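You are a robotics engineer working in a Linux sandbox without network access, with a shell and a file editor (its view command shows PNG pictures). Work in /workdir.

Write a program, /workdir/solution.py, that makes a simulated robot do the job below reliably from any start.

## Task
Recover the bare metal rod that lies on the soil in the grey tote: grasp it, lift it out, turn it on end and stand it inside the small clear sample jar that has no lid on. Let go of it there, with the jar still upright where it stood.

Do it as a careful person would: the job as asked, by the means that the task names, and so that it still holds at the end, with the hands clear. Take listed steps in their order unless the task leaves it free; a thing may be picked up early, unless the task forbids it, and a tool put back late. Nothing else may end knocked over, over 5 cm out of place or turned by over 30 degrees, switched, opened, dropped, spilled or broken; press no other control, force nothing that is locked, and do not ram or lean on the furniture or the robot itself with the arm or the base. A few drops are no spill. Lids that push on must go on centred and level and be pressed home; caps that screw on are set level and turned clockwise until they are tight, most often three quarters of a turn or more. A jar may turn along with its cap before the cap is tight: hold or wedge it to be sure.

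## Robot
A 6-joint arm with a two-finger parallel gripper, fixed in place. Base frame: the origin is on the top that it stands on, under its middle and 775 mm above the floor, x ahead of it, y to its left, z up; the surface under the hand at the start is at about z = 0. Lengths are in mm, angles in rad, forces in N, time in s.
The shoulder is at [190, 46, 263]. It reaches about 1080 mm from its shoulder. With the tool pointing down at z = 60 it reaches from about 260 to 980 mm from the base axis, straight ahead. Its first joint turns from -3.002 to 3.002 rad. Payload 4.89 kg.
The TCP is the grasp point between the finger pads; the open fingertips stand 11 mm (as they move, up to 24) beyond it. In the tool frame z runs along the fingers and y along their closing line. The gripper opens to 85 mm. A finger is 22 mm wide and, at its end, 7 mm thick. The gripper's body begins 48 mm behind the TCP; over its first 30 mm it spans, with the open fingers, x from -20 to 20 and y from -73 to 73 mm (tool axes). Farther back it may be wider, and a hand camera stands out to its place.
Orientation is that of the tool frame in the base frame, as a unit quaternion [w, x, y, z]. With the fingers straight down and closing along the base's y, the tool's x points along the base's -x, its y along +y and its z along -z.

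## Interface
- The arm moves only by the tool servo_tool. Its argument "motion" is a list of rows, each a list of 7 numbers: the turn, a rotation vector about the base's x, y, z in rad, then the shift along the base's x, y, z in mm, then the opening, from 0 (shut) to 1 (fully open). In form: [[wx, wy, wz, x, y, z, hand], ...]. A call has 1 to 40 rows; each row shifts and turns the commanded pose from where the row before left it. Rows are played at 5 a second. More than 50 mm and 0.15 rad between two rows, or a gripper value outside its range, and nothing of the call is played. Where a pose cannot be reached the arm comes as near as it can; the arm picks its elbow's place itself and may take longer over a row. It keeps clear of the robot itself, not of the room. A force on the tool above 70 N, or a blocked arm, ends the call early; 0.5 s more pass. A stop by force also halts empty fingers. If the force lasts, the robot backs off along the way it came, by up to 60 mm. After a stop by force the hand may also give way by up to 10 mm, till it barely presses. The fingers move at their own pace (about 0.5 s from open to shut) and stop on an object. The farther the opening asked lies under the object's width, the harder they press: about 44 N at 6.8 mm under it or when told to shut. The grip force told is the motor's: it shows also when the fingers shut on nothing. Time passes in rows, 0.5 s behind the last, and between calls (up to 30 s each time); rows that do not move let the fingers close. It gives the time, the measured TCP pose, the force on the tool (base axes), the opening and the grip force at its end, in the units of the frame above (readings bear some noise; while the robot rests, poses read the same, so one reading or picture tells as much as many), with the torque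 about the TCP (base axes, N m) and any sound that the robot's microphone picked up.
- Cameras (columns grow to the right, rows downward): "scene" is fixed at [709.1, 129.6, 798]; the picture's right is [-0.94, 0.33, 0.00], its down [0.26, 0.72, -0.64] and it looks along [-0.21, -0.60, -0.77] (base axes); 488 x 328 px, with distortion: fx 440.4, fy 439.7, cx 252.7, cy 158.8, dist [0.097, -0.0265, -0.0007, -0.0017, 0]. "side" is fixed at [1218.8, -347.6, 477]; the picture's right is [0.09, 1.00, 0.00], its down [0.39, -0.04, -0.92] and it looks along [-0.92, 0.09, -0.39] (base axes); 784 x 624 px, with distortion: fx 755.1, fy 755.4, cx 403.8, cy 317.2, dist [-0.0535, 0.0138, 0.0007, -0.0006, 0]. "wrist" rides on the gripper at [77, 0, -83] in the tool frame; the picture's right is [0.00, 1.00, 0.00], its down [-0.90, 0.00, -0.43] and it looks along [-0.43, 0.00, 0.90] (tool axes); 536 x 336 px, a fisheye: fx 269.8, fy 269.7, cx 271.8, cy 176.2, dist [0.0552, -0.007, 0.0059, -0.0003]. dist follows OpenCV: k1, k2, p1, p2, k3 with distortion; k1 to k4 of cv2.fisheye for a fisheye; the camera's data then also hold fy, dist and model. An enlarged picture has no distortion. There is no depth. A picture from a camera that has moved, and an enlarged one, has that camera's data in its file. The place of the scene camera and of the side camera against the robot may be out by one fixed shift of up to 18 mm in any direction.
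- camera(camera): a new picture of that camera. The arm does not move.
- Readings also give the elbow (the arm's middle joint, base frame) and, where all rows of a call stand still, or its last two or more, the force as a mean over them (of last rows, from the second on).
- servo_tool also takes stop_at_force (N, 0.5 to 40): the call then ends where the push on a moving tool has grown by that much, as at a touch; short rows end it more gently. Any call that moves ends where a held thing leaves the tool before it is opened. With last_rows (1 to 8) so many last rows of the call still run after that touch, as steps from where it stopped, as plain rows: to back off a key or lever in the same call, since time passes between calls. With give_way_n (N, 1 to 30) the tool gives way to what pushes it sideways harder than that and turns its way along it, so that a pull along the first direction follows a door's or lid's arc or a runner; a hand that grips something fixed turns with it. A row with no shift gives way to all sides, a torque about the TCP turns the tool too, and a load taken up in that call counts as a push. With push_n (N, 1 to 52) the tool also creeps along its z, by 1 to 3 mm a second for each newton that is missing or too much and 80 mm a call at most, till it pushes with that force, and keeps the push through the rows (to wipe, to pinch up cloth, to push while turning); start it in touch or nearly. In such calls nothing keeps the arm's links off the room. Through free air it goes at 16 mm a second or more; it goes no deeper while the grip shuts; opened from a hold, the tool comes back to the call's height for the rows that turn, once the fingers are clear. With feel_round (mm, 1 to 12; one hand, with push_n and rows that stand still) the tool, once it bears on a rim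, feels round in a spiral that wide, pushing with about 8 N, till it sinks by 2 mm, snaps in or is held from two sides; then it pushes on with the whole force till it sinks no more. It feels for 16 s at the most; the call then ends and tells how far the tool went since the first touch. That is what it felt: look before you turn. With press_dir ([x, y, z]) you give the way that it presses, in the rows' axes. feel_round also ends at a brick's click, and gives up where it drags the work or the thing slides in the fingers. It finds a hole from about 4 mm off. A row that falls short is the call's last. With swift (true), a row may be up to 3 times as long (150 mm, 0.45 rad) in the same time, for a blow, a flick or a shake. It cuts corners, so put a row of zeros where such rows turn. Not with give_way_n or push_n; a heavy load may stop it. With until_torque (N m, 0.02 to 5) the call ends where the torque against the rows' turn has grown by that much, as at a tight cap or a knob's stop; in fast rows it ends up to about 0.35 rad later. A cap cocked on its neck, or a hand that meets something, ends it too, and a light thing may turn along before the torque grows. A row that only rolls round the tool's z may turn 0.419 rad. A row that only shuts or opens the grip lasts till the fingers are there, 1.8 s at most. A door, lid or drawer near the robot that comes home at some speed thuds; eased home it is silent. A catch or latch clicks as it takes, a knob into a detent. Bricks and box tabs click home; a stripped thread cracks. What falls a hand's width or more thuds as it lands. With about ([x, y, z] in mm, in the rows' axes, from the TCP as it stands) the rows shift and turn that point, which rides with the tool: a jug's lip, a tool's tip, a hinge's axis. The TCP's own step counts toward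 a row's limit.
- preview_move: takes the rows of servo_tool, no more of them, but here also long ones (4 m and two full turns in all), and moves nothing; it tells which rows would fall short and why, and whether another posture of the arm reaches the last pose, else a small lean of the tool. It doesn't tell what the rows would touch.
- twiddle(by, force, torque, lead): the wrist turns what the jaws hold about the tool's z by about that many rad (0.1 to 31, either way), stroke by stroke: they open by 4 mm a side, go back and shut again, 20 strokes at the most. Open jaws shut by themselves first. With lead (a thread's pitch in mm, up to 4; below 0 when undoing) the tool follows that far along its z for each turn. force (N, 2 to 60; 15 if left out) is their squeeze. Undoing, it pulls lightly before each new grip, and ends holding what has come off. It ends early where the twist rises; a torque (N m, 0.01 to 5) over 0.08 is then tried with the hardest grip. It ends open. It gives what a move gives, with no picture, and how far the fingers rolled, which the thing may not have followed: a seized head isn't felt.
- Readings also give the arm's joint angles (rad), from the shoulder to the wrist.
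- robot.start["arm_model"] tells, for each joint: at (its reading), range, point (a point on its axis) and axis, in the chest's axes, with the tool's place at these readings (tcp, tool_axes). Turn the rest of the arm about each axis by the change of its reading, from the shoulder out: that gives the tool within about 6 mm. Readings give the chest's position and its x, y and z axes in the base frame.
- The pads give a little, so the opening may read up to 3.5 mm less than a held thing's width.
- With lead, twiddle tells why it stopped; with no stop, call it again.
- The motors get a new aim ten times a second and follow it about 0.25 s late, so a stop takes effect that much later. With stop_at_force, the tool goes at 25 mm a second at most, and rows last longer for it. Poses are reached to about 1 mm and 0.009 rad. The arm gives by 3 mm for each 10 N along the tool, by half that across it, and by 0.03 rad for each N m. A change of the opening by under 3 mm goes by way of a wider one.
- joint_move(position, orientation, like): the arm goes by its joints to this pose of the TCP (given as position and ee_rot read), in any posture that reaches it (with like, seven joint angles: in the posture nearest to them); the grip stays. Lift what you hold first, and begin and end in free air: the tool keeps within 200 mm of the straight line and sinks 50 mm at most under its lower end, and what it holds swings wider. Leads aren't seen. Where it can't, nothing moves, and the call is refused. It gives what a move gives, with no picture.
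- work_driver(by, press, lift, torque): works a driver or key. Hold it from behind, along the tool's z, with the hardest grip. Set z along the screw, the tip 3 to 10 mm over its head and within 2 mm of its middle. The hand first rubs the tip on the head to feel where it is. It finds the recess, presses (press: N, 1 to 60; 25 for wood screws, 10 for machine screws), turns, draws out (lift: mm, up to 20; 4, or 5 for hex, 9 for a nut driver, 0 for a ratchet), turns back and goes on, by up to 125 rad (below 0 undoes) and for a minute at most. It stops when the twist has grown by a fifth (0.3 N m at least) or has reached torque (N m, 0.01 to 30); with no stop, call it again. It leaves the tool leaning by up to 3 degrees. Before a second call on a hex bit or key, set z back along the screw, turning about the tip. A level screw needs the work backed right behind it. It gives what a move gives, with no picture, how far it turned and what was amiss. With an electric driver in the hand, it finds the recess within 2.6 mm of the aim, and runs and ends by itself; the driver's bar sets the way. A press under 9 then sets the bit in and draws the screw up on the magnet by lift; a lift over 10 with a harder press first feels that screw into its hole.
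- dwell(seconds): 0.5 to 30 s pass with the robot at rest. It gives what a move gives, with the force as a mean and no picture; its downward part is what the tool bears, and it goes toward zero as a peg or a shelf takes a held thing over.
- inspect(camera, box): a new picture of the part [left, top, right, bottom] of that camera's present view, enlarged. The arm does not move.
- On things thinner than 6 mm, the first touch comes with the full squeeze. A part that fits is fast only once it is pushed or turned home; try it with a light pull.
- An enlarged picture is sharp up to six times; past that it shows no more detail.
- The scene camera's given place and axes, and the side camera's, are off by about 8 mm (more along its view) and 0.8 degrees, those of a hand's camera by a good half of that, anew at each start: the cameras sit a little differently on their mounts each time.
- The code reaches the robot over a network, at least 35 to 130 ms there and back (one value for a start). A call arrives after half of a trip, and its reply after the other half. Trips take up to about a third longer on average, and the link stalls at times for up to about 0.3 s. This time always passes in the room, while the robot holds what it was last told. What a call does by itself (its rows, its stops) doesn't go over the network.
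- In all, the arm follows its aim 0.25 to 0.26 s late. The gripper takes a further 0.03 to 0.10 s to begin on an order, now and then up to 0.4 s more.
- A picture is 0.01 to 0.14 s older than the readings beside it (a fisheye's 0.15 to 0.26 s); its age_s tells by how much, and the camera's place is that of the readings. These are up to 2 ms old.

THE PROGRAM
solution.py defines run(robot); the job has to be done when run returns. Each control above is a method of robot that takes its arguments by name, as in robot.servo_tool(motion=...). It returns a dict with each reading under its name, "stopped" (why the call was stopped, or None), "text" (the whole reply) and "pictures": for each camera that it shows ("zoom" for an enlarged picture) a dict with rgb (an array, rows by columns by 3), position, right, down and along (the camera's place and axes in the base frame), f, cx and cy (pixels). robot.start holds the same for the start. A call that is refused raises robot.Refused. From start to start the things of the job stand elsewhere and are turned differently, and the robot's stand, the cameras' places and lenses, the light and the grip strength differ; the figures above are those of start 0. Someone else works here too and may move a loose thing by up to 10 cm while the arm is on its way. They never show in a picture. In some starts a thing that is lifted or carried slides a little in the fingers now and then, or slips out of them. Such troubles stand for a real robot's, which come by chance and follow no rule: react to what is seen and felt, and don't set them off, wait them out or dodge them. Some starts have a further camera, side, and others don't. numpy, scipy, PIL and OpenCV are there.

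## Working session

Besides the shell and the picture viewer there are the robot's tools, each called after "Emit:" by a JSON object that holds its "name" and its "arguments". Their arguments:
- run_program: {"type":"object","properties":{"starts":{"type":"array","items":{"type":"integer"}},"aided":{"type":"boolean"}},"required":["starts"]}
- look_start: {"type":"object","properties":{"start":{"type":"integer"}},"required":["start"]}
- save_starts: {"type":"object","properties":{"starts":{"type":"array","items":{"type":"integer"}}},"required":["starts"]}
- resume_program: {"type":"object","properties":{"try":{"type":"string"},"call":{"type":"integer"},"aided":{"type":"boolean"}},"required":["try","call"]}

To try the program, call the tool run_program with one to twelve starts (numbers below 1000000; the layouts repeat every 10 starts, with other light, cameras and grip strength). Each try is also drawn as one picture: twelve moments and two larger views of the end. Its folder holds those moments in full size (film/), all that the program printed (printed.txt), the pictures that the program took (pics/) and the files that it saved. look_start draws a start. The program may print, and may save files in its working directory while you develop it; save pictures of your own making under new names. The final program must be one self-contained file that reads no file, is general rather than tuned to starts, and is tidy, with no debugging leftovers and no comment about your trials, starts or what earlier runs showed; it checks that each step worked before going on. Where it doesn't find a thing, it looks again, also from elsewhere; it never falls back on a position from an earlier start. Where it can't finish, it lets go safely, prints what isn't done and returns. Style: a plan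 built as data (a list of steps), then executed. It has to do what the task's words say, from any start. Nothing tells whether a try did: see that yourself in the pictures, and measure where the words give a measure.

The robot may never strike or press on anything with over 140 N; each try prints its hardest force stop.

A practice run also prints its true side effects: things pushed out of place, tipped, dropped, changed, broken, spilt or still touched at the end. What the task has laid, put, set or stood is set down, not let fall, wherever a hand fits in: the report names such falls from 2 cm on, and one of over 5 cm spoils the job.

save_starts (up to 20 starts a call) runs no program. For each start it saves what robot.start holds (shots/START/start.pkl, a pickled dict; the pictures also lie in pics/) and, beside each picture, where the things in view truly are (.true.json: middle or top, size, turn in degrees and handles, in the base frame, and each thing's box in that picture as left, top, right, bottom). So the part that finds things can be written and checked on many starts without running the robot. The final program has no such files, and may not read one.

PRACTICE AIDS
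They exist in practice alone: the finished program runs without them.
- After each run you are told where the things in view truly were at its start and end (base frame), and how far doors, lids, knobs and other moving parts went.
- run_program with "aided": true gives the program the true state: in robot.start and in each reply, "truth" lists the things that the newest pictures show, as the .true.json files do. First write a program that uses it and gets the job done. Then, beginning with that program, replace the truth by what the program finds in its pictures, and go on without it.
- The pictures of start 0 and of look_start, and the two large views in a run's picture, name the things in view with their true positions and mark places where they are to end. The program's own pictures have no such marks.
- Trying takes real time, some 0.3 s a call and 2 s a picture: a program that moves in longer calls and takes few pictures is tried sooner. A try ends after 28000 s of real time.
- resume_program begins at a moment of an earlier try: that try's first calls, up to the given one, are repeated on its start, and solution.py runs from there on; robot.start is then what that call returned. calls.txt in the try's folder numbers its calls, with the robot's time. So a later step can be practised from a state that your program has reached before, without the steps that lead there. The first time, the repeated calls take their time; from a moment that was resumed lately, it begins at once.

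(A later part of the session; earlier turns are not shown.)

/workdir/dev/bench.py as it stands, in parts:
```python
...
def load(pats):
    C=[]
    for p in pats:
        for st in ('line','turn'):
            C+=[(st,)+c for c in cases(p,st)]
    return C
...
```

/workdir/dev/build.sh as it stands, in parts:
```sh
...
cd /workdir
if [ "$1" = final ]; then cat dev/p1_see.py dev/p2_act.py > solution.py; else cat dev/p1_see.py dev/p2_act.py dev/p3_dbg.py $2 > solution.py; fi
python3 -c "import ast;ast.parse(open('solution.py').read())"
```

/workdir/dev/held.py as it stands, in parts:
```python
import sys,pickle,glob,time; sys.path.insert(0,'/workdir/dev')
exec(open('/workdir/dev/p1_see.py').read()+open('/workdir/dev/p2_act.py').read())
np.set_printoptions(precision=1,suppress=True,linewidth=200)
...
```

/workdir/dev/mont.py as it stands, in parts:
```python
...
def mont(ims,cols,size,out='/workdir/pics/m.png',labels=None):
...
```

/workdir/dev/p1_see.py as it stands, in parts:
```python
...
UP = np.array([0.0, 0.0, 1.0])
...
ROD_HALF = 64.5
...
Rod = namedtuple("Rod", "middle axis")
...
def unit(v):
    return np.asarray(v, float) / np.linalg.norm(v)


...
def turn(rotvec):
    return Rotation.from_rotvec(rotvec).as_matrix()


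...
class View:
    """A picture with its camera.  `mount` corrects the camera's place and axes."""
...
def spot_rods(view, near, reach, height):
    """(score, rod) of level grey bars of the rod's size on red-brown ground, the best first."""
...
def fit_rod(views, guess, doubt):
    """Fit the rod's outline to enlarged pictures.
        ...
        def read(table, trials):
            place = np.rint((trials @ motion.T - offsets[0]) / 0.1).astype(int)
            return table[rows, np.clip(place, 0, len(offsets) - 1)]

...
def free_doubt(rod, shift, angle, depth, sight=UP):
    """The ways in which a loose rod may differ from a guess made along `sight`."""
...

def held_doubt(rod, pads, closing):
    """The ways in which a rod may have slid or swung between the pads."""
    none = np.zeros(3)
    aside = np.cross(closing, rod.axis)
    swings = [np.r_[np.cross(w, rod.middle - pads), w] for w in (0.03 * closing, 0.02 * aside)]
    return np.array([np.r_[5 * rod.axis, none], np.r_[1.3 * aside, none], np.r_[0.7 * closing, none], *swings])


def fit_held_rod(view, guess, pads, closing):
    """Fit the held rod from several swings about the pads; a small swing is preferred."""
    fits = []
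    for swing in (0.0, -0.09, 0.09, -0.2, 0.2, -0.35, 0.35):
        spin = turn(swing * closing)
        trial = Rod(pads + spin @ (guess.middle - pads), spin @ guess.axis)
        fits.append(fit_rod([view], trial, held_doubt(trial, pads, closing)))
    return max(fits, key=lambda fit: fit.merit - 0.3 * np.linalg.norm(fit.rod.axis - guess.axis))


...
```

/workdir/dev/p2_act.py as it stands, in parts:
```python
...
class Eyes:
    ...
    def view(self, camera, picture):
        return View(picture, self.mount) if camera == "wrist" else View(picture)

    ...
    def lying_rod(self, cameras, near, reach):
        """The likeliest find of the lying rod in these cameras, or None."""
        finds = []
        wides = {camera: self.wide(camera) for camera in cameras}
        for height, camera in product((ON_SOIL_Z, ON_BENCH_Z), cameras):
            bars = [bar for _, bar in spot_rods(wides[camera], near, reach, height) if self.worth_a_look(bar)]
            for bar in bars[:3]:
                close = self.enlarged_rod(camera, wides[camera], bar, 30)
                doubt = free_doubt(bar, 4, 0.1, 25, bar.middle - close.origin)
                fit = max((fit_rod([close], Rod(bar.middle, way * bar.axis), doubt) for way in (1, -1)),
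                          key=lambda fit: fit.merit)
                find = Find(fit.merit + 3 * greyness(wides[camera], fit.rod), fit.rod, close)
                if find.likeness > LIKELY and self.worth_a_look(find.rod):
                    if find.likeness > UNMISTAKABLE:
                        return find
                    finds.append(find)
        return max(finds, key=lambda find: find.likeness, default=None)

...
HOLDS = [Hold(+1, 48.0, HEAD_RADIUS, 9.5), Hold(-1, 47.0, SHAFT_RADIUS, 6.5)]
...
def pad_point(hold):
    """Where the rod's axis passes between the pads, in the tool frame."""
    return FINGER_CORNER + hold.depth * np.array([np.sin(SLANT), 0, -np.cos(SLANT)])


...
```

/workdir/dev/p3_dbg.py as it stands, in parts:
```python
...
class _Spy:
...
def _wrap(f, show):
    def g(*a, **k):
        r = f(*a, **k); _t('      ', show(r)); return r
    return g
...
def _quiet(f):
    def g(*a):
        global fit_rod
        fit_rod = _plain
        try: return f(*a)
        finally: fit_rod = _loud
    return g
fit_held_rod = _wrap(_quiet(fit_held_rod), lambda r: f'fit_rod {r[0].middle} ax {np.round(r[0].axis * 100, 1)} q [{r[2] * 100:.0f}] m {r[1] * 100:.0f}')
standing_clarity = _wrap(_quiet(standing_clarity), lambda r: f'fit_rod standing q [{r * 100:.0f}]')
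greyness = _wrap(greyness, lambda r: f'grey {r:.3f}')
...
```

Emit:
{"name": "run_program", "arguments": {"starts": [5312,5313,5314,5315,5316,5317,5318,5319,5320,5321,5322,5323]}}

```text
start 5312: the program ran to its end; ended at 63 s after 57 calls; force stops 0; side effects: none; picture: runs/017_start5312/film.png
truly, at the start (base frame, mm): thick metal rod middle [690.0, -169.0, 82.0], turned 17.0 degrees; sample jar middle [592.0, -495.0, 47.0], turned 173.0 degrees
truly, at the end (base frame, mm): thick metal rod middle [590.0, -498.0, 68.0], turned 7.0 degrees; sample jar middle [592.0, -495.0, 47.0], turned 173.0 degrees
Done: the rod stands in the jar.

start 5313: the program ran to its end; ended at 65 s after 57 calls; force stops 0; side effects: none; picture: runs/017_start5313/film.png
truly, at the start (base frame, mm): thick metal rod middle [654.0, -134.0, 82.0], turned 17.0 degrees; sample jar middle [659.0, -621.0, 47.0], turned 28.0 degrees
truly, at the end (base frame, mm): thick metal rod middle [659.0, -621.0, 68.0], turned 5.0 degrees; sample jar middle [659.0, -621.0, 47.0], turned 28.0 degrees; soil tamper middle [856.0, -587.0, 68.0], turned -45.0 degrees
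Done: the rod stands in the jar.

start 5314: the program ran to its end; ended at 67 s after 61 calls; force stops 0; side effects: none; picture: runs/017_start5314/film.png
truly, at the start (base frame, mm): thick metal rod middle [690.0, -169.0, 82.0], turned 17.0 degrees; sample jar middle [468.0, -600.0, 47.0], turned -72.0 degrees
truly, at the end (base frame, mm): thick metal rod middle [468.0, -599.0, 68.0], turned -7.0 degrees; sample jar middle [468.0, -600.0, 47.0], turned -72.0 degrees
Done: the rod stands in the jar.

start 5315: the program ran to its end; ended at 63 s after 57 calls; force stops 0; side effects: none; picture: runs/017_start5315/film.png
truly, at the start (base frame, mm): thick metal rod middle [690.0, -169.0, 82.0], turned 17.0 degrees; sample jar middle [579.0, -577.0, 47.0], turned 89.0 degrees; hand rake middle [529.0, 169.0, 21.0], turned 45.0 degrees; soil probe middle [325.0, 43.0, 10.0], turned 45.0 degrees; high spot switch middle [319.0, 148.0, 65.0], turned to 18.0 degrees (shut -18.0, open 18.0)
truly, at the end (base frame, mm): thick metal rod middle [576.0, -577.0, 68.0], turned 3.0 degrees; sample jar middle [579.0, -577.0, 47.0], turned 89.0 degrees
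truly, parts that move: high spot switch turns from -18 (shut) to 18 (open) degrees: 18 at the start, 18 to 18 on the way, 18 at the end
Done: the rod stands in the jar.

start 5316: the program ran to its end; ended at 63 s after 61 calls; force stops 0; side effects: none; picture: runs/017_start5316/film.png
truly, at the start (base frame, mm): thick metal rod middle [725.0, -205.0, 82.0], turned 17.0 degrees; sample jar middle [520.0, -434.0, 47.0], turned 120.0 degrees
truly, at the end (base frame, mm): thick metal rod middle [520.0, -434.0, 68.0], turned 6.0 degrees; sample jar middle [520.0, -434.0, 47.0], turned 120.0 degrees
Done: the rod stands in the jar.

start 5317: the program ran to its end; ended at 67 s after 57 calls; force stops 0; side effects: none; picture: runs/017_start5317/film.png
truly, at the start (base frame, mm): thick metal rod middle [725.0, -205.0, 82.0], turned 17.0 degrees; sample jar middle [595.0, -641.0, 47.0], turned 41.0 degrees
truly, at the end (base frame, mm): thick metal rod middle [596.0, -641.0, 68.0], turned 2.0 degrees; sample jar middle [595.0, -641.0, 47.0], turned 41.0 degrees
Done: the rod stands in the jar.

start 5318: the program ran to its end; ended at 65 s after 57 calls; force stops 0; side effects: none; picture: runs/017_start5318/film.png
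truly, at the start (base frame, mm): thick metal rod middle [690.0, -169.0, 82.0], turned 17.0 degrees; sample jar middle [559.0, -434.0, 47.0], turned -17.0 degrees
truly, at the end (base frame, mm): thick metal rod middle [558.0, -434.0, 68.0], turned 10.0 degrees; sample jar middle [559.0, -434.0, 47.0], turned -17.0 degrees
Done: the rod stands in the jar.

start 5319: the program ran to its end; ended at 66 s after 60 calls; force stops 0; side effects: none; picture: runs/017_start5319/film.png
truly, at the start (base frame, mm): thick metal rod middle [725.0, -205.0, 82.0], turned 17.0 degrees; sample jar middle [816.0, -685.0, 47.0], turned -64.0 degrees; high spot switch middle [354.0, 112.0, 65.0], turned to 18.0 degrees (shut -18.0, open 18.0); light bar switch middle [311.0, 156.0, 65.0], turned to 18.0 degrees (shut -18.0, open 18.0); soil probe middle [361.0, 7.0, 10.0], turned 45.0 degrees; hand rake middle [564.0, 133.0, 21.0], turned 45.0 degrees; low spot switch middle [268.0, 199.0, 65.0], turned to 18.0 degrees (shut -18.0, open 18.0); dusting brush middle [513.0, 251.0, 8.0], turned 45.0 degrees; felt block middle [290.0, 332.0, 14.0], turned -37.0 degrees
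truly, at the end (base frame, mm): thick metal rod middle [816.0, -686.0, 68.0], turned 5.0 degrees; sample jar middle [816.0, -685.0, 47.0], turned -64.0 degrees; soil tamper middle [927.0, -657.0, 68.0], turned -45.0 degrees; sleeved rod middle [1103.0, -594.0, 80.0], turned 5.0 degrees; sleeved rod middle [1103.0, -509.0, 80.0], turned 155.0 degrees
truly, parts that move: high spot switch turns from -18 (shut) to 18 (open) degrees: 18 at the start, 18 to 18 on the way, 18 at the end; light bar switch turns from -18 (shut) to 18 (open) degrees: 18 at the start, 18 to 18 on the way, 18 at the end; low spot switch turns from -18 (shut) to 18 (open) degrees: 18 at the start, 18 to 18 on the way, 18 at the end
Done: the rod stands in the jar.

start 5320: the program ran to its end; ended at 64 s after 62 calls; force stops 0; side effects: none; picture: runs/017_start5320/film.png
truly, at the start (base frame, mm): thick metal rod middle [725.0, -205.0, 82.0], turned 17.0 degrees; sample jar middle [574.0, -431.0, 47.0], turned -169.0 degrees; high spot switch middle [354.0, 112.0, 65.0], turned to 18.0 degrees (shut -18.0, open 18.0); hand rake middle [564.0, 133.0, 21.0], turned 45.0 degrees; light bar switch middle [311.0, 156.0, 65.0], turned to 18.0 degrees (shut -18.0, open 18.0); dusting brush middle [513.0, 251.0, 8.0], turned 45.0 degrees; soil probe middle [361.0, 7.0, 10.0], turned 45.0 degrees; low spot switch middle [268.0, 199.0, 65.0], turned to 18.0 degrees (shut -18.0, open 18.0)
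truly, at the end (base frame, mm): thick metal rod middle [573.0, -432.0, 68.0], turned 9.0 degrees; sample jar middle [574.0, -431.0, 47.0], turned -169.0 degrees
truly, parts that move: high spot switch turns from -18 (shut) to 18 (open) degrees: 18 at the start, 18 to 18 on the way, 18 at the end; light bar switch turns from -18 (shut) to 18 (open) degrees: 18 at the start, 18 to 18 on the way, 18 at the end; low spot switch turns from -18 (shut) to 18 (open) degrees: 18 at the start, 18 to 18 on the way, 18 at the end
Done: the rod stands in the jar.

start 5321: the program ran to its end; ended at 64 s after 57 calls; force stops 0; side effects: none; picture: runs/017_start5321/film.png
truly, at the start (base frame, mm): thick metal rod middle [690.0, -169.0, 82.0], turned 17.0 degrees; sample jar middle [485.0, -633.0, 47.0], turned 31.0 degrees
truly, at the end (base frame, mm): thick metal rod middle [485.0, -634.0, 68.0], turned -6.0 degrees; sample jar middle [485.0, -633.0, 47.0], turned 31.0 degrees
Done: the rod stands in the jar.

start 5322: the program ran to its end; ended at 63 s after 57 calls; force stops 0; side effects: none; picture: runs/017_start5322/film.png
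truly, at the start (base frame, mm): thick metal rod middle [690.0, -169.0, 82.0], turned 17.0 degrees; sample jar middle [592.0, -495.0, 47.0], turned 173.0 degrees; high spot switch middle [319.0, 148.0, 65.0], turned to 18.0 degrees (shut -18.0, open 18.0); soil probe middle [325.0, 43.0, 10.0], turned 45.0 degrees; light bar switch middle [276.0, 191.0, 65.0], turned to 18.0 degrees (shut -18.0, open 18.0); hand rake middle [529.0, 169.0, 21.0], turned 45.0 degrees; low spot switch middle [232.0, 234.0, 65.0], turned to 18.0 degrees (shut -18.0, open 18.0)
truly, at the end (base frame, mm): thick metal rod middle [594.0, -496.0, 68.0], turned 7.0 degrees; sample jar middle [592.0, -495.0, 47.0], turned 173.0 degrees
truly, parts that move: high spot switch turns from -18 (shut) to 18 (open) degrees: 18 at the start, 18 to 18 on the way, 18 at the end; light bar switch turns from -18 (shut) to 18 (open) degrees: 18 at the start, 18 to 18 on the way, 18 at the end; low spot switch turns from -18 (shut) to 18 (open) degrees: 18 at the start, 18 to 18 on the way, 18 at the end
Done: the rod stands in the jar.

start 5323: the program ran to its end; ended at 63 s after 57 calls; force stops 0; side effects: none; picture: runs/017_start5323/film.png
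truly, at the start (base frame, mm): thick metal rod middle [654.0, -134.0, 82.0], turned 17.0 degrees; sample jar middle [659.0, -621.0, 47.0], turned 28.0 degrees
truly, at the end (base frame, mm): thick metal rod middle [657.0, -622.0, 68.0], turned -1.0 degrees; sample jar middle [659.0, -621.0, 47.0], turned 28.0 degrees; soil tamper middle [856.0, -587.0, 68.0], turned -45.0 degrees
Done: the rod stands in the jar.
```

```bash
cd /workdir; python3 dev/stats.py 016 | cut -c1-170; python3 dev/stats.py 017 | cut -c1-170; sed -n '/== turn/,/== lower/p' runs/016_start202/trace.txt | grep -v spot_coll | cut -c1-130
```

```text
016_start200 mf0.06 | 29.7 0. 50.5/-70.2 | 27.5 0.2 53.1/-69.6 | 27.2 0.7 53.9/-70.7 | footz 4.3 []
016_start201 mf0.09 | 29.1 -0. 49.9/-70.6 | 27.6 -1.1 52./-71.3 | 32.5 -0.5 55./-71.8 | footz 4.1 []
016_start202 mf0.06 | 29.8 0. 50.8/-70.8 | 27.8 0.2 51.1/-70.7 | 27.6 0.1 51.9/-71.3 | footz 4.8 []
016_start203 mf0.07 | 30.5 -0. 50.7/-70.6 | 27. -0.4 53.5/-68.4 | 30.3 -0.8 55.2/-70.1 | footz 5.3 []
016_start204 mf0.07 | 30.4 0. 50.4/-70.4 | 26.4 1. 53.3/-66.4 | 27.3 1. 54./-66.2 | footz 5.1 []
016_start205 mf0.07 | 29.1 -0. 51.7/-70.5 | 27.3 0. 52.2/-71.8 | 27. 0.1 53.2/-72.9 | footz 4.4 []
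016_start206 mf0.08 | 29.7 0. 49.4/-70.6 | 27. 0.4 52.9/-69. | 28.7 0. 52.2/-69. | footz 3.7 []
016_start207 mf0.09 | 30.2 0. 50.9/-70.5 | 29. -0.5 53.9/-71.8 | 28.7 -0.4 54.1/-72.4 | footz 4.1 []
016_start208 mf0.07 | 29.5 0. 51./-70.8 | 28.4 0.1 52.7/-71.3 | 28.7 0.2 52.7/-71.2 | footz 6.2 []
016_start209 mf0.13 | 29.5 0. 50.5/-70.9 | 23. 0.8 55.5/-61.5 | 23.3 0.3 56.8/-60. | footz 4.3 []
016_start210 mf0.08 | 28.6 0. 50./-70.8 | 26.5 0.3 52.5/-71.3 | 27.6 -0.2 54.8/-72.3 | footz 4. []
016_start211 mf0.08 | 30.5 0. 51.4/-70.5 | 28.8 0.4 53.3/-71.2 | 28.7 0.6 54.3/-72.3 | footz 7.2 []
look over the bench 46 max<100: [83, 87, 94] min>100: [103, 108, 116, 118]
find the rod 40 max<100: [91, 95, 97] min>100: [106, 119, 120, 121]
measure the rod [(43, '209'), (84, '210'), (91, '208'), (95, '207'), (96, '202'), (100, '206')] median 112.0
turn the rod on end [(88, '207'), (90, '202'), (90, '211'), (93, '209'), (94, '205'), (94, '210')] median 94.5
line the rod up with the jar [(75, '210'), (78, '205'), (79, '209'), (79, '210'), (80, '209'), (82, '206')] median 86.0
check that the rod stands in the jar [(62, '210'), (63, '200'), (66, '209'), (68, '202'), (69, '201'), (71, '204')] median 71.0
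017_start5312 mf0.08 | 30.7 -0. 50.6/-70.8 | 28.9 0.1 52.4/-70.8 | 29.1 -0.1 52./-71.2 | footz 4.7 []
017_start5313 mf0.07 | 29.6 -0. 50.6/-70.6 | 27.9 0.7 53.5/-71.4 | 27.6 0.3 53.9/-71.8 | footz 3.8 []
017_start5314 mf0.07 | 30.4 0. 49.8/-70.7 | 28.6 0.1 50.6/-71.1 | 28.8 0.3 50.7/-71.2 | footz 4.4 []
017_start5315 mf0.09 | 28.6 0. 49.3/-70.7 | 27.3 0.6 50.9/-70. | 26.9 0.7 51.8/-70.9 | footz 3.8 []
017_start5316 mf0.08 | 28.3 -0. 50.6/-70.4 | 26.1 0.2 52.9/-71.7 | 25.2 0.1 55.3/-73. | footz 3.5 []
017_start5317 mf0.09 | 30.6 -0. 49.8/-70.8 | 28.7 -0.1 51.9/-71.5 | 27.9 0.2 52.3/-72.1 | footz 4.5 []
017_start5318 mf0.09 | 29.6 -0. 51.1/-70.7 | 27.7 0.5 52.8/-71.7 | 26.9 0.8 54.3/-72.7 | footz 4. []
017_start5319 mf0.16 | 29.6 -0. 48.9/-70.7 | 27.5 0.2 50.7/-71. | 33.6 0. 54.8/-67.4 | footz 5.7 []
017_start5320 mf0.07 | 29.5 0. 50.7/-70.6 | 28.1 0.1 53.3/-70.6 | 29.1 -0.3 55.1/-72.6 | footz 4.2 []
017_start5321 mf0.08 | 30.3 -0. 50.8/-70.6 | 28.8 -0. 52.3/-71.1 | 28.6 0.2 53./-71.7 | footz 4.3 []
017_start5322 mf0.08 | 29.3 -0. 51./-70.7 | 27.9 -0.1 51.9/-71. | 27.2 -0. 53.3/-72. | footz 4.1 []
017_start5323 mf0.10 | 30.5 -0. 50.1/-70.6 | 29.1 0.1 51.8/-71.4 | 28.4 0. 52.5/-72.1 | footz 4.9 []
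look over the bench 24 max<100: [59, 61, 61] min>100: [101, 111, 112, 112]
find the rod 34 max<100: [88, 91, 92] min>100: [111, 111, 112, 117]
measure the rod [(60, '312'), (86, '315'), (89, '322'), (92, '322'), (93, '323'), (94, '320')] median 107.5
turn the rod on end [(82, '322'), (85, '320'), (87, '323'), (90, '316'), (92, '314'), (95, '312')] median 95.5
line the rod up with the jar [(67, '322'), (70, '322'), (71, '316'), (72, '320'), (75, '319'), (75, '323')] median 80.5
check that the rod stands in the jar [(56, '320'), (60, '323'), (65, '322'), (66, '319'), (67, '314'), (70, '313')] median 70.0
== turn the rod on end
    51 t53.0 rows 17 at [710.0, -221.4, 268.0] w 25.2 F [-0.7, -0.3, -0.9] 
       fit_rod [ 716.1 -236.5  212.1] ax [  0.   -0.3 100. ] q [90] m 87
      held [27.8  0.2 51.1] [-70.7  -0.2 -70.7] foot [ 716.1 -236.3  147.6]
== carry the rod to the jar
    54 t57.4 rows 13 at [553.1, -479.3, 266.1] w 25.2 F [0.1, 0.3, -1.3] 
      held [27.8  0.2 51.1] [-70.7  -0.2 -70.7] foot [ 568.6 -485.8  145.8]
== line the rod up with the jar
       collar (array([ 592.5, -495. ,   77.2]), 72)
       fit_rod [ 569.2 -485.3  209.3] ax [  1.   -0.5 100. ] q [91] m 85
    58 t60.6 rows 6 at [576.6, -488.1, 224.1] w 25.2 F [-0.7, 0.5, -1.4] 
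       collar (array([ 592.4, -495.3,   77.5]), 63)
       fit_rod [ 593.4 -494.7  168.1] ax [ -0.8  -0.1 100. ] q [84] m 80
      held [27.6  0.1 51.9] [-71.3  -0.1 -70.1] foot [ 594.  -494.7  103.6]
== lower the rod into the jar
```

```bash
cd /workdir; sed -n '1,/== find the jar/p;/== find the rod/,/== grasp/p' runs/016_start202/trace.txt | cut -c1-150 | grep -v -e 'q \[[0-5].\] m [0-5]'; echo; sed -n '/== find the rod/,/== lower/p' runs/016_start209/trace.txt | grep -v spot_ | cut -c1-130
cat > /tmp/a.py <<'E'
import sys; sys.path.insert(0,'/workdir/dev')
from held import *; from mont import mont
L=pickle.load(open(f'runs/016_start202/log.pkl','rb'))
Z=[e for e in L if e[1].startswith('look')][:1]+[e for e in L if e[1].startswith('look')][2:3]+[e for e in L if e[1].startswith('find the rod')][:2]
L=pickle.load(open(f'runs/016_start209/log.pkl','rb'))
Z+=[e for e in L if e[1].startswith(('measure','turn','check')) and e[2]=='inspect'][:3]+[L[-1]]
mont([list(e[4]['pictures'].values())[0]['rgb'] for e in Z],4,(380,330),labels=[e[0] for e in Z])
E
python3 /tmp/a.py
```

```text
== look over the bench
       spot_rods [(0.15, [688.0, -129.0, 80.0]), (0.15, [263.0, -43.0, 80.0]), (0.06, [338.0, 212.0, 80.0]), (0.06, [796.0, -657.0, 80.0])]
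       fit_rod [ 677.9 -142.7   81.6] ax [ 43.2 -90.1  -2.4] q [94] m 71
       grey 0.089
       grey -0.072
       grey 0.004
       spot_rods [(0.11, [773.0, -122.0, 80.0]), (0.08, [537.0, -483.0, 80.0]), (0.05, [1055.0, -280.0, 80.0]), (0.04, [755.0, -197.0, 80.0])]
       fit_rod [ 705.7 -163.5   94.6] ax [-61.7  78.6  -3.1] q [87] m 72
       fit_rod [ 695.7 -167.8   97.1] ax [ 47.6 -88.    1. ] q [123] m 100
       grey -0.025
       grey 0.067
       fit_rod [1042.1 -274.9   83.5] ax [-96.8 -24.9   4.1] q [65] m 57
       grey 0.033
       spot_rods [(0.19, [289.0, 41.0, 12.0]), (0.15, [751.0, -54.0, 12.0]), (0.06, [364.0, 318.0, 12.0]), (0.05, [135.0, 216.0, 12.0])]
       fit_rod [ 708.2 -103.1   48. ] ax [ 43.  -90.2  -2.8] q [83] m 60
       grey 0.099
       fit_rod [351.  273.1  38.8] ax [ 58.2  79.  -19.1] q [62] m 40
       fit_rod [368.4 337.3  -0.6] ax [-64.5 -76.2   5.9] q [60] m 39
       grey 0.008
       grey -0.100
       spot_rods [(0.08, [700.0, -458.0, 12.0]), (0.07, [983.0, 13.0, 12.0]), (0.07, [1040.0, -47.0, 12.0]), (0.05, [858.0, -498.0, 12.0])]
       grey 0.066
       fit_rod [978.    5.6   7.7] ax [-35.   93.5  -5. ] q [62] m 58
       fit_rod [957.4   3.8  12.6] ax [ 42.4 -90.5   2.1] q [71] m 59
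       grey -0.025
       grey 0.004
== find the jar
== find the rod
    33 t30.3 rows 11 at [604.9, -126.6, 288.8] w 85.2 F [0.5, 1.1, 0.3] 
       spot_rods [(0.11, [699.0, -181.0, 80.0]), (0.06, [613.0, -350.0, 80.0]), (0.05, [868.0, -171.0, 80.0]), (0.05, [649.0, -386.0, 80.0])]
       fit_rod [ 694.2 -179.7   81.6] ax [ 39.4 -91.9  -1. ] q [97] m 72
       grey 0.083
       fit_rod [ 576.4 -263.4  170.3] ax [ 68.8 -72.3  -5.9] q [95] m 65
       grey 0.008
       grey -0.020
       spot_rods [(0.08, [747.0, -195.0, 12.0]), (0.04, [749.0, -89.0, 12.0]), (0.04, [673.0, -113.0, 12.0]), (0.04, [614.0, -387.0, 12.0])]
       fit_rod [ 698.8 -181.1   75.6] ax [-31.4  91.7 -24.6] q [60] m 60
       fit_rod [ 688.4 -168.6   83.4] ax [ 38.8 -92.2  -0.1] q [126] m 102
       grey 0.078
== choose a hold
== measure the rod
    41 t36.2 rows 14 at [749.1, -202.3, 203.7] w 85.2 F [0.0, 1.1, 0.2] 
       fit_rod [ 689.4 -168.9   82.2] ax [ 36.4 -93.1   3.9] q [122] m 95
       grey 0.150
    44 t38.8 rows 7 at [710.4, -220.9, 165.7] w 42.1 F [1.1, 0.3, 0.2] 
       fit_rod [ 689.5 -168.8   81.8] ax [ 36.6 -93.    2.6] q [96] m 82
       grey 0.131
== grasp the rod

== find the rod
    25 t21.6 rows 14 at [659.0, -172.6, 295.6] w 85.1 F [0.5, -0.4, 0.2] 
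       fit_rod [ 731.4 -214.8   78.6] ax [-38.5  90.9 -16.2] q [58] m 51
       fit_rod [ 722.2 -203.9   85.8] ax [ 39.2 -92.   -1.8] q [120] m 102
       grey 0.129
== choose a hold
== measure the rod
    30 t25.7 rows 14 at [786.8, -237.4, 207.1] w 85.1 F [0.5, 0.0, -0.3] 
       fit_rod [ 724.6 -204.6   82. ] ax [ 36.5 -93.    2.9] q [109] m 87
       grey 0.176
    33 t28.0 rows 7 at [745.4, -257.0, 165.5] w 42.5 F [0.2, -0.2, 0.6] 
       fit_rod [ 724.8 -204.7   82. ] ax [ 37.  -92.8   2.7] q [43] m 73
       grey 0.157
== grasp the rod
    36 t29.6 rows 3 at [745.4, -257.0, 165.5] w 42.5 F [-0.3, 0.0, 0.5] 
    37 t33.4 rows 16 at [744.6, -257.1, 98.4] w 42.5 F [0.1, -0.5, 0.5] 
    38 t35.6 rows 6 at [744.7, -257.2, 98.4] w 25.3 F [0.7, 0.1, -0.1] 
      held [29.5  0.  50.5] [-70.9   0.  -70.6] foot [ 700.5 -145.    80.2]
== lift the rod out
    39 t37.7 rows 8 at [745.2, -259.2, 199.9] w 25.3 F [-0.2, 0.5, -1.0] 
      held [29.5  0.  50.5] [-70.9   0.  -70.6] foot [ 701.  -146.9  182.2]
== turn the rod on end
    40 t41.9 rows 17 at [745.5, -257.4, 266.9] w 25.3 F [0.9, 0.0, -1.2] 
       fit_rod [ 754.8 -278.6  211.5] ax [-4.8 11.7 99.2] q [93] m 88
      held [23.   0.8 55.5] [-61.5  -0.2 -78.9] foot [ 757.9 -286.2  147.5]
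== carry the rod to the jar
    43 t46.7 rows 16 at [777.0, -670.0, 266.9] w 25.3 F [-0.7, 0.4, -0.9] 
      held [23.   0.8 55.5] [-61.5  -0.2 -78.9] foot [ 791.6 -675.4  144.4]
== line the rod up with the jar
       collar (array([ 815.7, -684.7,   77.1]), 65)
       fit_rod [ 792.1 -676.   207.9] ax [ -1.1   0.8 100. ] q [80] m 74
    47 t49.6 rows 6 at [801.9, -677.7, 226.3] w 25.3 F [0.5, 0.0, -0.6] 
       collar (array([ 815.4, -685. ,   77.6]), 62)
       fit_rod [ 816.7 -683.7  167.1] ax [ -0.8   0.5 100. ] q [79] m 79
      held [23.3  0.3 56.8] [-60.  -0. -80.] foot [ 817.2 -684.   102.6]
== lower the rod into the jar
```

View /workdir/pics/m.png

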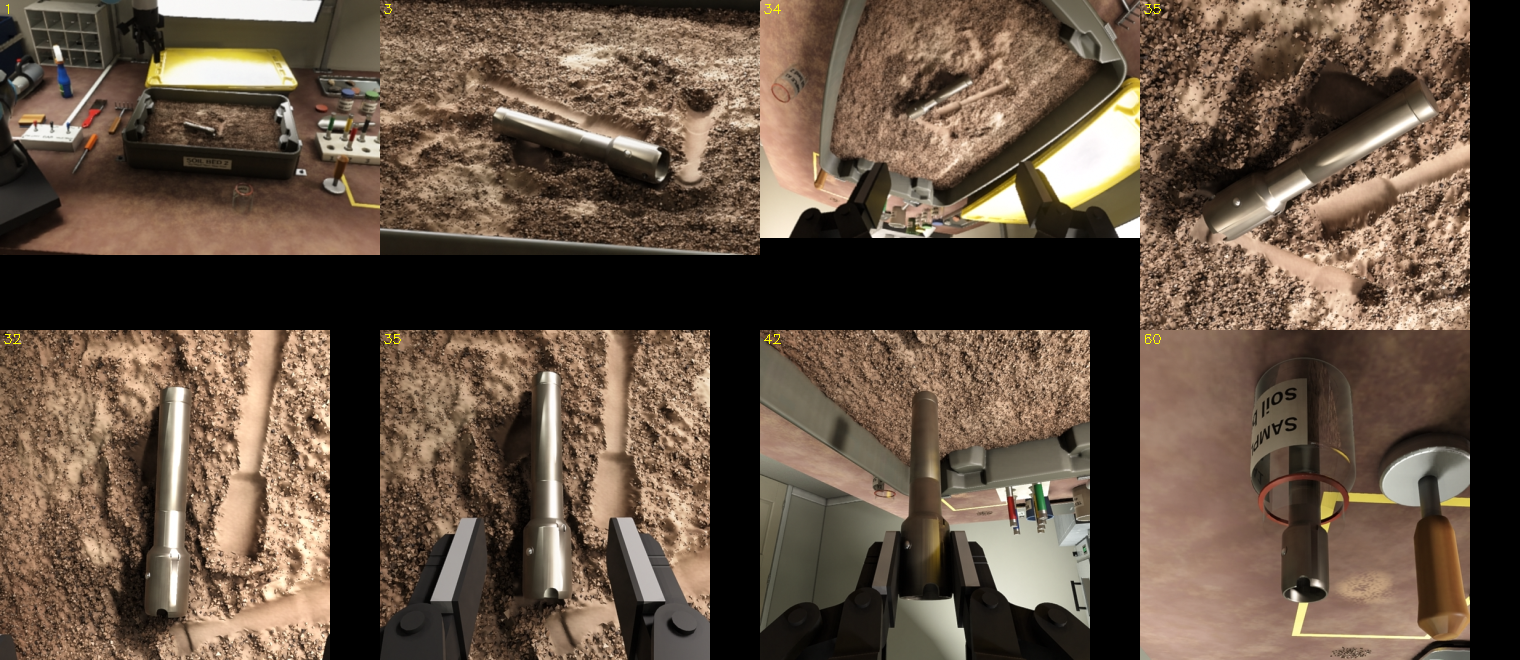

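```bash
cd /workdir; cat > dev/t7.py <<'E'
import sys; sys.path.insert(0,'/workdir/dev')
from held import *
import re
for d in sorted(sum([glob.glob('/workdir/runs/'+p) for p in sys.argv[1:]],[])):
    L=pickle.load(open(d+'/log.pkl','rb'))
    c=np.array([float(x) for x in re.findall(r'-?[\d.]+',open(d+'/trace.txt').read().split('== grasp')[0].split('fit_rod')[-1])[:6]])
    ax=unit(c[3:]); c=c[:3]
    i=[k for k,e in enumerate(L) if e[1].startswith('find the rod') and e[2]=='camera' and e[3]['camera']=='wrist'][0]
    w=View(L[i][4]['pictures']['wrist'],L[i][5]); z=View(L[i+1][4]['pictures']['zoom'],L[i][5])
    bar=spot_rods(w,c+[17,23,0],260,80)[0][1]
    if np.linalg.norm(bar.middle-c)>40: continue
    s=f'{d[-10:]} bar {(bar.middle-c)@ax:5.1f}'
    for name,al,starts in (('now',1,[0]),('wide',1.8,[0]),('multi',1,[-8,8]),):
        D=free_doubt(bar,4,.1,25,bar.middle-z.origin); D[1]*=al; t=time.time()
        f=max((fit_rod([z],Rod(bar.middle+o*bar.axis,way*bar.axis),D) for way in (1,-1) for o in starts),key=lambda f:f.merit)
        s+=f' | {name} {(f.rod.middle-c)@ax:5.1f} {np.linalg.norm(f.rod.middle-c):4.1f} m {f.merit:.2f} dir {f.rod.axis@ax:.0f}'
    print(s,flush=True)
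E
(python3 dev/t7.py '009*' '011*' '016*' > /tmp/o1.txt &  python3 dev/t7.py '008*' '015*' '017*' > /tmp/o2.txt; wait); cat /tmp/o1.txt /tmp/o2.txt > /tmp/o.txt; wc -l < /tmp/o.txt; sort -k9 -n /tmp/o.txt | head -6; echo; sort -k17 -n /tmp/o.txt | head -3; echo;  sort -k25 -n /tmp/o.txt | head -3; awk '{print $3}' /tmp/o.txt | sort -n | sed -n '1p;10p;35p;60p;$p'
```

```text
70
015_start2 bar   4.9 | now   4.9 15.6 m 0.00 dir -1 | wide   4.9 15.6 m 0.00 dir -1 | multi  12.8 19.8 m 0.00 dir -1
15_start11 bar  -1.1 | now  -1.1 14.8 m 0.00 dir -1 | wide  -1.1 14.8 m 0.00 dir -1 | multi   6.9 16.4 m 0.00 dir -1
15_start19 bar  21.5 | now  21.5 25.0 m 0.00 dir -1 | wide  21.5 25.0 m 0.00 dir -1 | multi  29.2 32.7 m 0.00 dir -1
_start5320 bar  14.0 | now  10.2 10.3 m 0.67 dir 1 | wide   2.2  4.1 m 0.85 dir 1 | multi  -0.0  1.9 m 0.93 dir 1
08_start51 bar  11.0 | now  10.6 10.8 m 0.68 dir 1 | wide  -1.7  5.1 m 0.98 dir 1 | multi  -2.9  7.8 m 0.95 dir 1
6_start205 bar  11.1 | now   9.6 11.0 m 0.69 dir 1 | wide   0.1  0.2 m 1.01 dir 1 | multi   0.0  0.3 m 1.02 dir 1

015_start2 bar   4.9 | now   4.9 15.6 m 0.00 dir -1 | wide   4.9 15.6 m 0.00 dir -1 | multi  12.8 19.8 m 0.00 dir -1
15_start11 bar  -1.1 | now  -1.1 14.8 m 0.00 dir -1 | wide  -1.1 14.8 m 0.00 dir -1 | multi   6.9 16.4 m 0.00 dir -1
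15_start19 bar  21.5 | now  21.5 25.0 m 0.00 dir -1 | wide  21.5 25.0 m 0.00 dir -1 | multi  29.2 32.7 m 0.00 dir -1

015_start2 bar   4.9 | now   4.9 15.6 m 0.00 dir -1 | wide   4.9 15.6 m 0.00 dir -1 | multi  12.8 19.8 m 0.00 dir -1
15_start11 bar  -1.1 | now  -1.1 14.8 m 0.00 dir -1 | wide  -1.1 14.8 m 0.00 dir -1 | multi   6.9 16.4 m 0.00 dir -1
15_start19 bar  21.5 | now  21.5 25.0 m 0.00 dir -1 | wide  21.5 25.0 m 0.00 dir -1 | multi  29.2 32.7 m 0.00 dir -1
-1.1
8.0
11.0
14.0
21.5
```

```bash
cd /workdir; grep -v 'm 0.00' /tmp/o.txt | awk '{a=$6<0?-$6:$6; b=$14<0?-$14:$14; c=$22<0?-$22:$22; if(a>5)na++; if(b>5)nb++; if(c>5)nc++; n++; if(ma==""||$9<ma)ma=$9; if(mb==""||$17<mb)mb=$17; if(mc==""||$25<mc)mc=$25} END{print n,"along>5:",na+0,nb+0,nc+0,"min merit",ma,mb,mc}'; grep -v 'm 0.00' /tmp/o.txt | sort -k17 -n | head -4;  grep -v 'm 0.00' /tmp/o.txt | sort -k25 -n | head -3
```

```text
67 along>5: 7 1 0 min merit 0.67 0.69 0.83
09_start57 bar  14.0 | now   0.4  2.7 m 0.84 dir 1 | wide   9.4  9.7 m 0.69 dir 1 | multi  -0.2  0.5 m 1.01 dir 1
15_start14 bar   7.9 | now   0.4  3.5 m 0.82 dir 1 | wide   0.5  3.4 m 0.80 dir 1 | multi   0.3  3.4 m 0.83 dir 1
1_start106 bar   5.2 | now  -4.8 13.5 m 0.81 dir 1 | wide   0.3  0.7 m 0.84 dir 1 | multi  -0.0  0.2 m 0.83 dir 1
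08_start50 bar   8.1 | now  -1.9  4.7 m 0.86 dir 1 | wide  -1.7  4.0 m 0.85 dir 1 | multi  -1.9  4.4 m 0.86 dir 1
15_start14 bar   7.9 | now   0.4  3.5 m 0.82 dir 1 | wide   0.5  3.4 m 0.80 dir 1 | multi   0.3  3.4 m 0.83 dir 1
1_start106 bar   5.2 | now  -4.8 13.5 m 0.81 dir 1 | wide   0.3  0.7 m 0.84 dir 1 | multi  -0.0  0.2 m 0.83 dir 1
08_start50 bar   8.1 | now  -1.9  4.7 m 0.86 dir 1 | wide  -1.7  4.0 m 0.85 dir 1 | multi  -1.9  4.4 m 0.86 dir 1
```

```bash
cd /workdir; python3 - <<'E'
def rep(a,b):
    global s
    assert s.count(a)==1,a
    s=s.replace(a,b)
p='dev/p1_see.py'; s=open(p).read()
rep('''def held_doubt(''','''def fit_spotted_rod(view, bar):
    """Fit a spotted bar, which may lie off along its axis and have the head at either end."""
    doubt = free_doubt(bar, 4, 0.1, 25, bar.middle - view.origin)
    trials = [Rod(bar.middle + along * bar.axis, way * bar.axis) for along, way in product((-8, 8), (1, -1))]
    return max((fit_rod([view], trial, doubt) for trial in trials), key=lambda fit: fit.merit)


def held_doubt(''')
open(p,'w').write(s)
p='dev/p2_act.py'; s=open(p).read()
rep('''                doubt = free_doubt(bar, 4, 0.1, 25, bar.middle - close.origin)
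                fit = max((fit_rod([close], Rod(bar.middle, way * bar.axis), doubt) for way in (1, -1)),
                          key=lambda fit: fit.merit)
''','''                fit = fit_spotted_rod(close, bar)
''')
open(p,'w').write(s)
p='dev/p3_dbg.py'; s=open(p).read()
rep("standing_clarity = _wrap(","fit_spotted_rod = _wrap(_quiet(fit_spotted_rod), lambda r: f'fit_rod {r[0].middle} ax {np.round(r[0].axis * 100, 1)} q [{r[2] * 100:.0f}] m {r[1] * 100:.0f}')\nstanding_clarity = _wrap(")
open(p,'w').write(s)
E
cat > dev/t8.py <<'E'
import sys; sys.path.insert(0,'/workdir/dev')
from held import *
import re
res={}
for d in sorted(sum([glob.glob('/workdir/runs/'+p) for p in sys.argv[1:]],[])):
    L=pickle.load(open(d+'/log.pkl','rb')); m=L[-1][5]
    Z=[e for e in L if e[2]=='inspect' and e[1].startswith('turn')]+[e for e in L if e[2]=='inspect' and e[1].startswith('line')][1::2]
    F=[[float(x) for x in re.findall(r'-?\d+\.?\d*',l)] for l in open(d+'/trace.txt').read().split('== turn')[1].split('== lower')[0].split('\n') if 'fit_rod' in l]
    for e,f in list(zip(Z,F))[:3]:
        v=View(e[4]['pictures']['zoom'],m)
        w=[x for x in L if x[2]=='camera' and x[0]<e[0]][-1][4]['pictures']['wrist']
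        C=np.column_stack([w[k] for k in ('right','down','along')]); Ct=np.column_stack([[0,1,0],unit([-.9,0,-.43]),unit([-.43,0,.9])])
        A=C@Ct.T; tcp=np.array(w['position'])-A@[77,0,-83]; pads=tcp+A@pad_point(HOLDS[0])
        rod=Rod(np.array(f[:3]),unit(f[3:6]))
        for sl in (8,13,20):
            t=time.time(); g=fit_held_rod(v,Rod(rod.middle+sl*rod.axis,rod.axis),pads,A[:,1]); t=time.time()-t
            er=(g.rod.middle-ROD_HALF*g.rod.axis)-(rod.middle-ROD_HALF*rod.axis)
            res.setdefault(sl,[]).append((np.linalg.norm(er[:2]),abs(er[2]),g.clarity,t))
for sl,r in res.items():
    r=np.array(r); print(sl,len(r),'lateral>4:',(r[:,0]>4).sum(),'max',r[:,0].max().round(1),'vertical>5:',(r[:,1]>5).sum(),'accepted wrong',((r[:,2]>.45)&((r[:,0]>4)|(r[:,1]>5))).sum(),'cpu',r[:,3].mean().round(2))
E
(python3 dev/t8.py '016*' > /tmp/o1.txt &  python3 dev/t8.py '017*' > /tmp/o2.txt; wait); cat /tmp/o1.txt /tmp/o2.txt
```

```text
8 36 lateral>4: 0 max 0.6 vertical>5: 0 accepted wrong 0 cpu 1.94
13 36 lateral>4: 0 max 0.6 vertical>5: 0 accepted wrong 0 cpu 2.04
20 36 lateral>4: 6 max 8.6 vertical>5: 9 accepted wrong 11 cpu 1.91
8 36 lateral>4: 0 max 0.6 vertical>5: 0 accepted wrong 0 cpu 1.99
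13 36 lateral>4: 0 max 0.6 vertical>5: 0 accepted wrong 0 cpu 1.99
20 36 lateral>4: 6 max 8.5 vertical>5: 5 accepted wrong 10 cpu 1.91
```

```bash
cd /workdir; python3 - <<'E'
def rep(a,b):
    global s
    assert s.count(a)==1,a
    s=s.replace(a,b)
p='dev/p1_see.py'; s=open(p).read()
rep('''    """Fit the held rod from several swings about the pads; a small swing is preferred."""
    fits = []
    for swing in (0.0, -0.09, 0.09, -0.2, 0.2, -0.35, 0.35):
        spin = turn(swing * closing)
        trial = Rod(pads + spin @ (guess.middle - pads), spin @ guess.axis)
''','''    """Fit the upright held rod from several swings and sags; a small swing is preferred."""
    fits = []
    for swing, sag in product((0.0, -0.09, 0.09, -0.2, 0.2, -0.35, 0.35), (0, 16)):
        spin = turn(swing * closing)
        trial = Rod(pads + spin @ (guess.middle - sag * UP - pads), spin @ guess.axis)
''')
open(p,'w').write(s)
E
sed -i 's/for sl in (8,13,20)/for sl in (0,20,27)/' dev/t8.py
(timeout 560 python3 dev/t8.py '016*' > /tmp/o1.txt &  timeout 560 python3 dev/t8.py '017*' > /tmp/o2.txt; wait); cat /tmp/o1.txt /tmp/o2.txt
```

```text
0 36 lateral>4: 0 max 0.5 vertical>5: 0 accepted wrong 0 cpu 3.93
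20 36 lateral>4: 0 max 0.4 vertical>5: 0 accepted wrong 0 cpu 4.01
27 36 lateral>4: 0 max 0.7 vertical>5: 0 accepted wrong 0 cpu 3.94
0 36 lateral>4: 0 max 0.5 vertical>5: 0 accepted wrong 0 cpu 4.1
20 36 lateral>4: 0 max 0.6 vertical>5: 0 accepted wrong 0 cpu 3.92
27 36 lateral>4: 0 max 0.7 vertical>5: 0 accepted wrong 0 cpu 3.95
```

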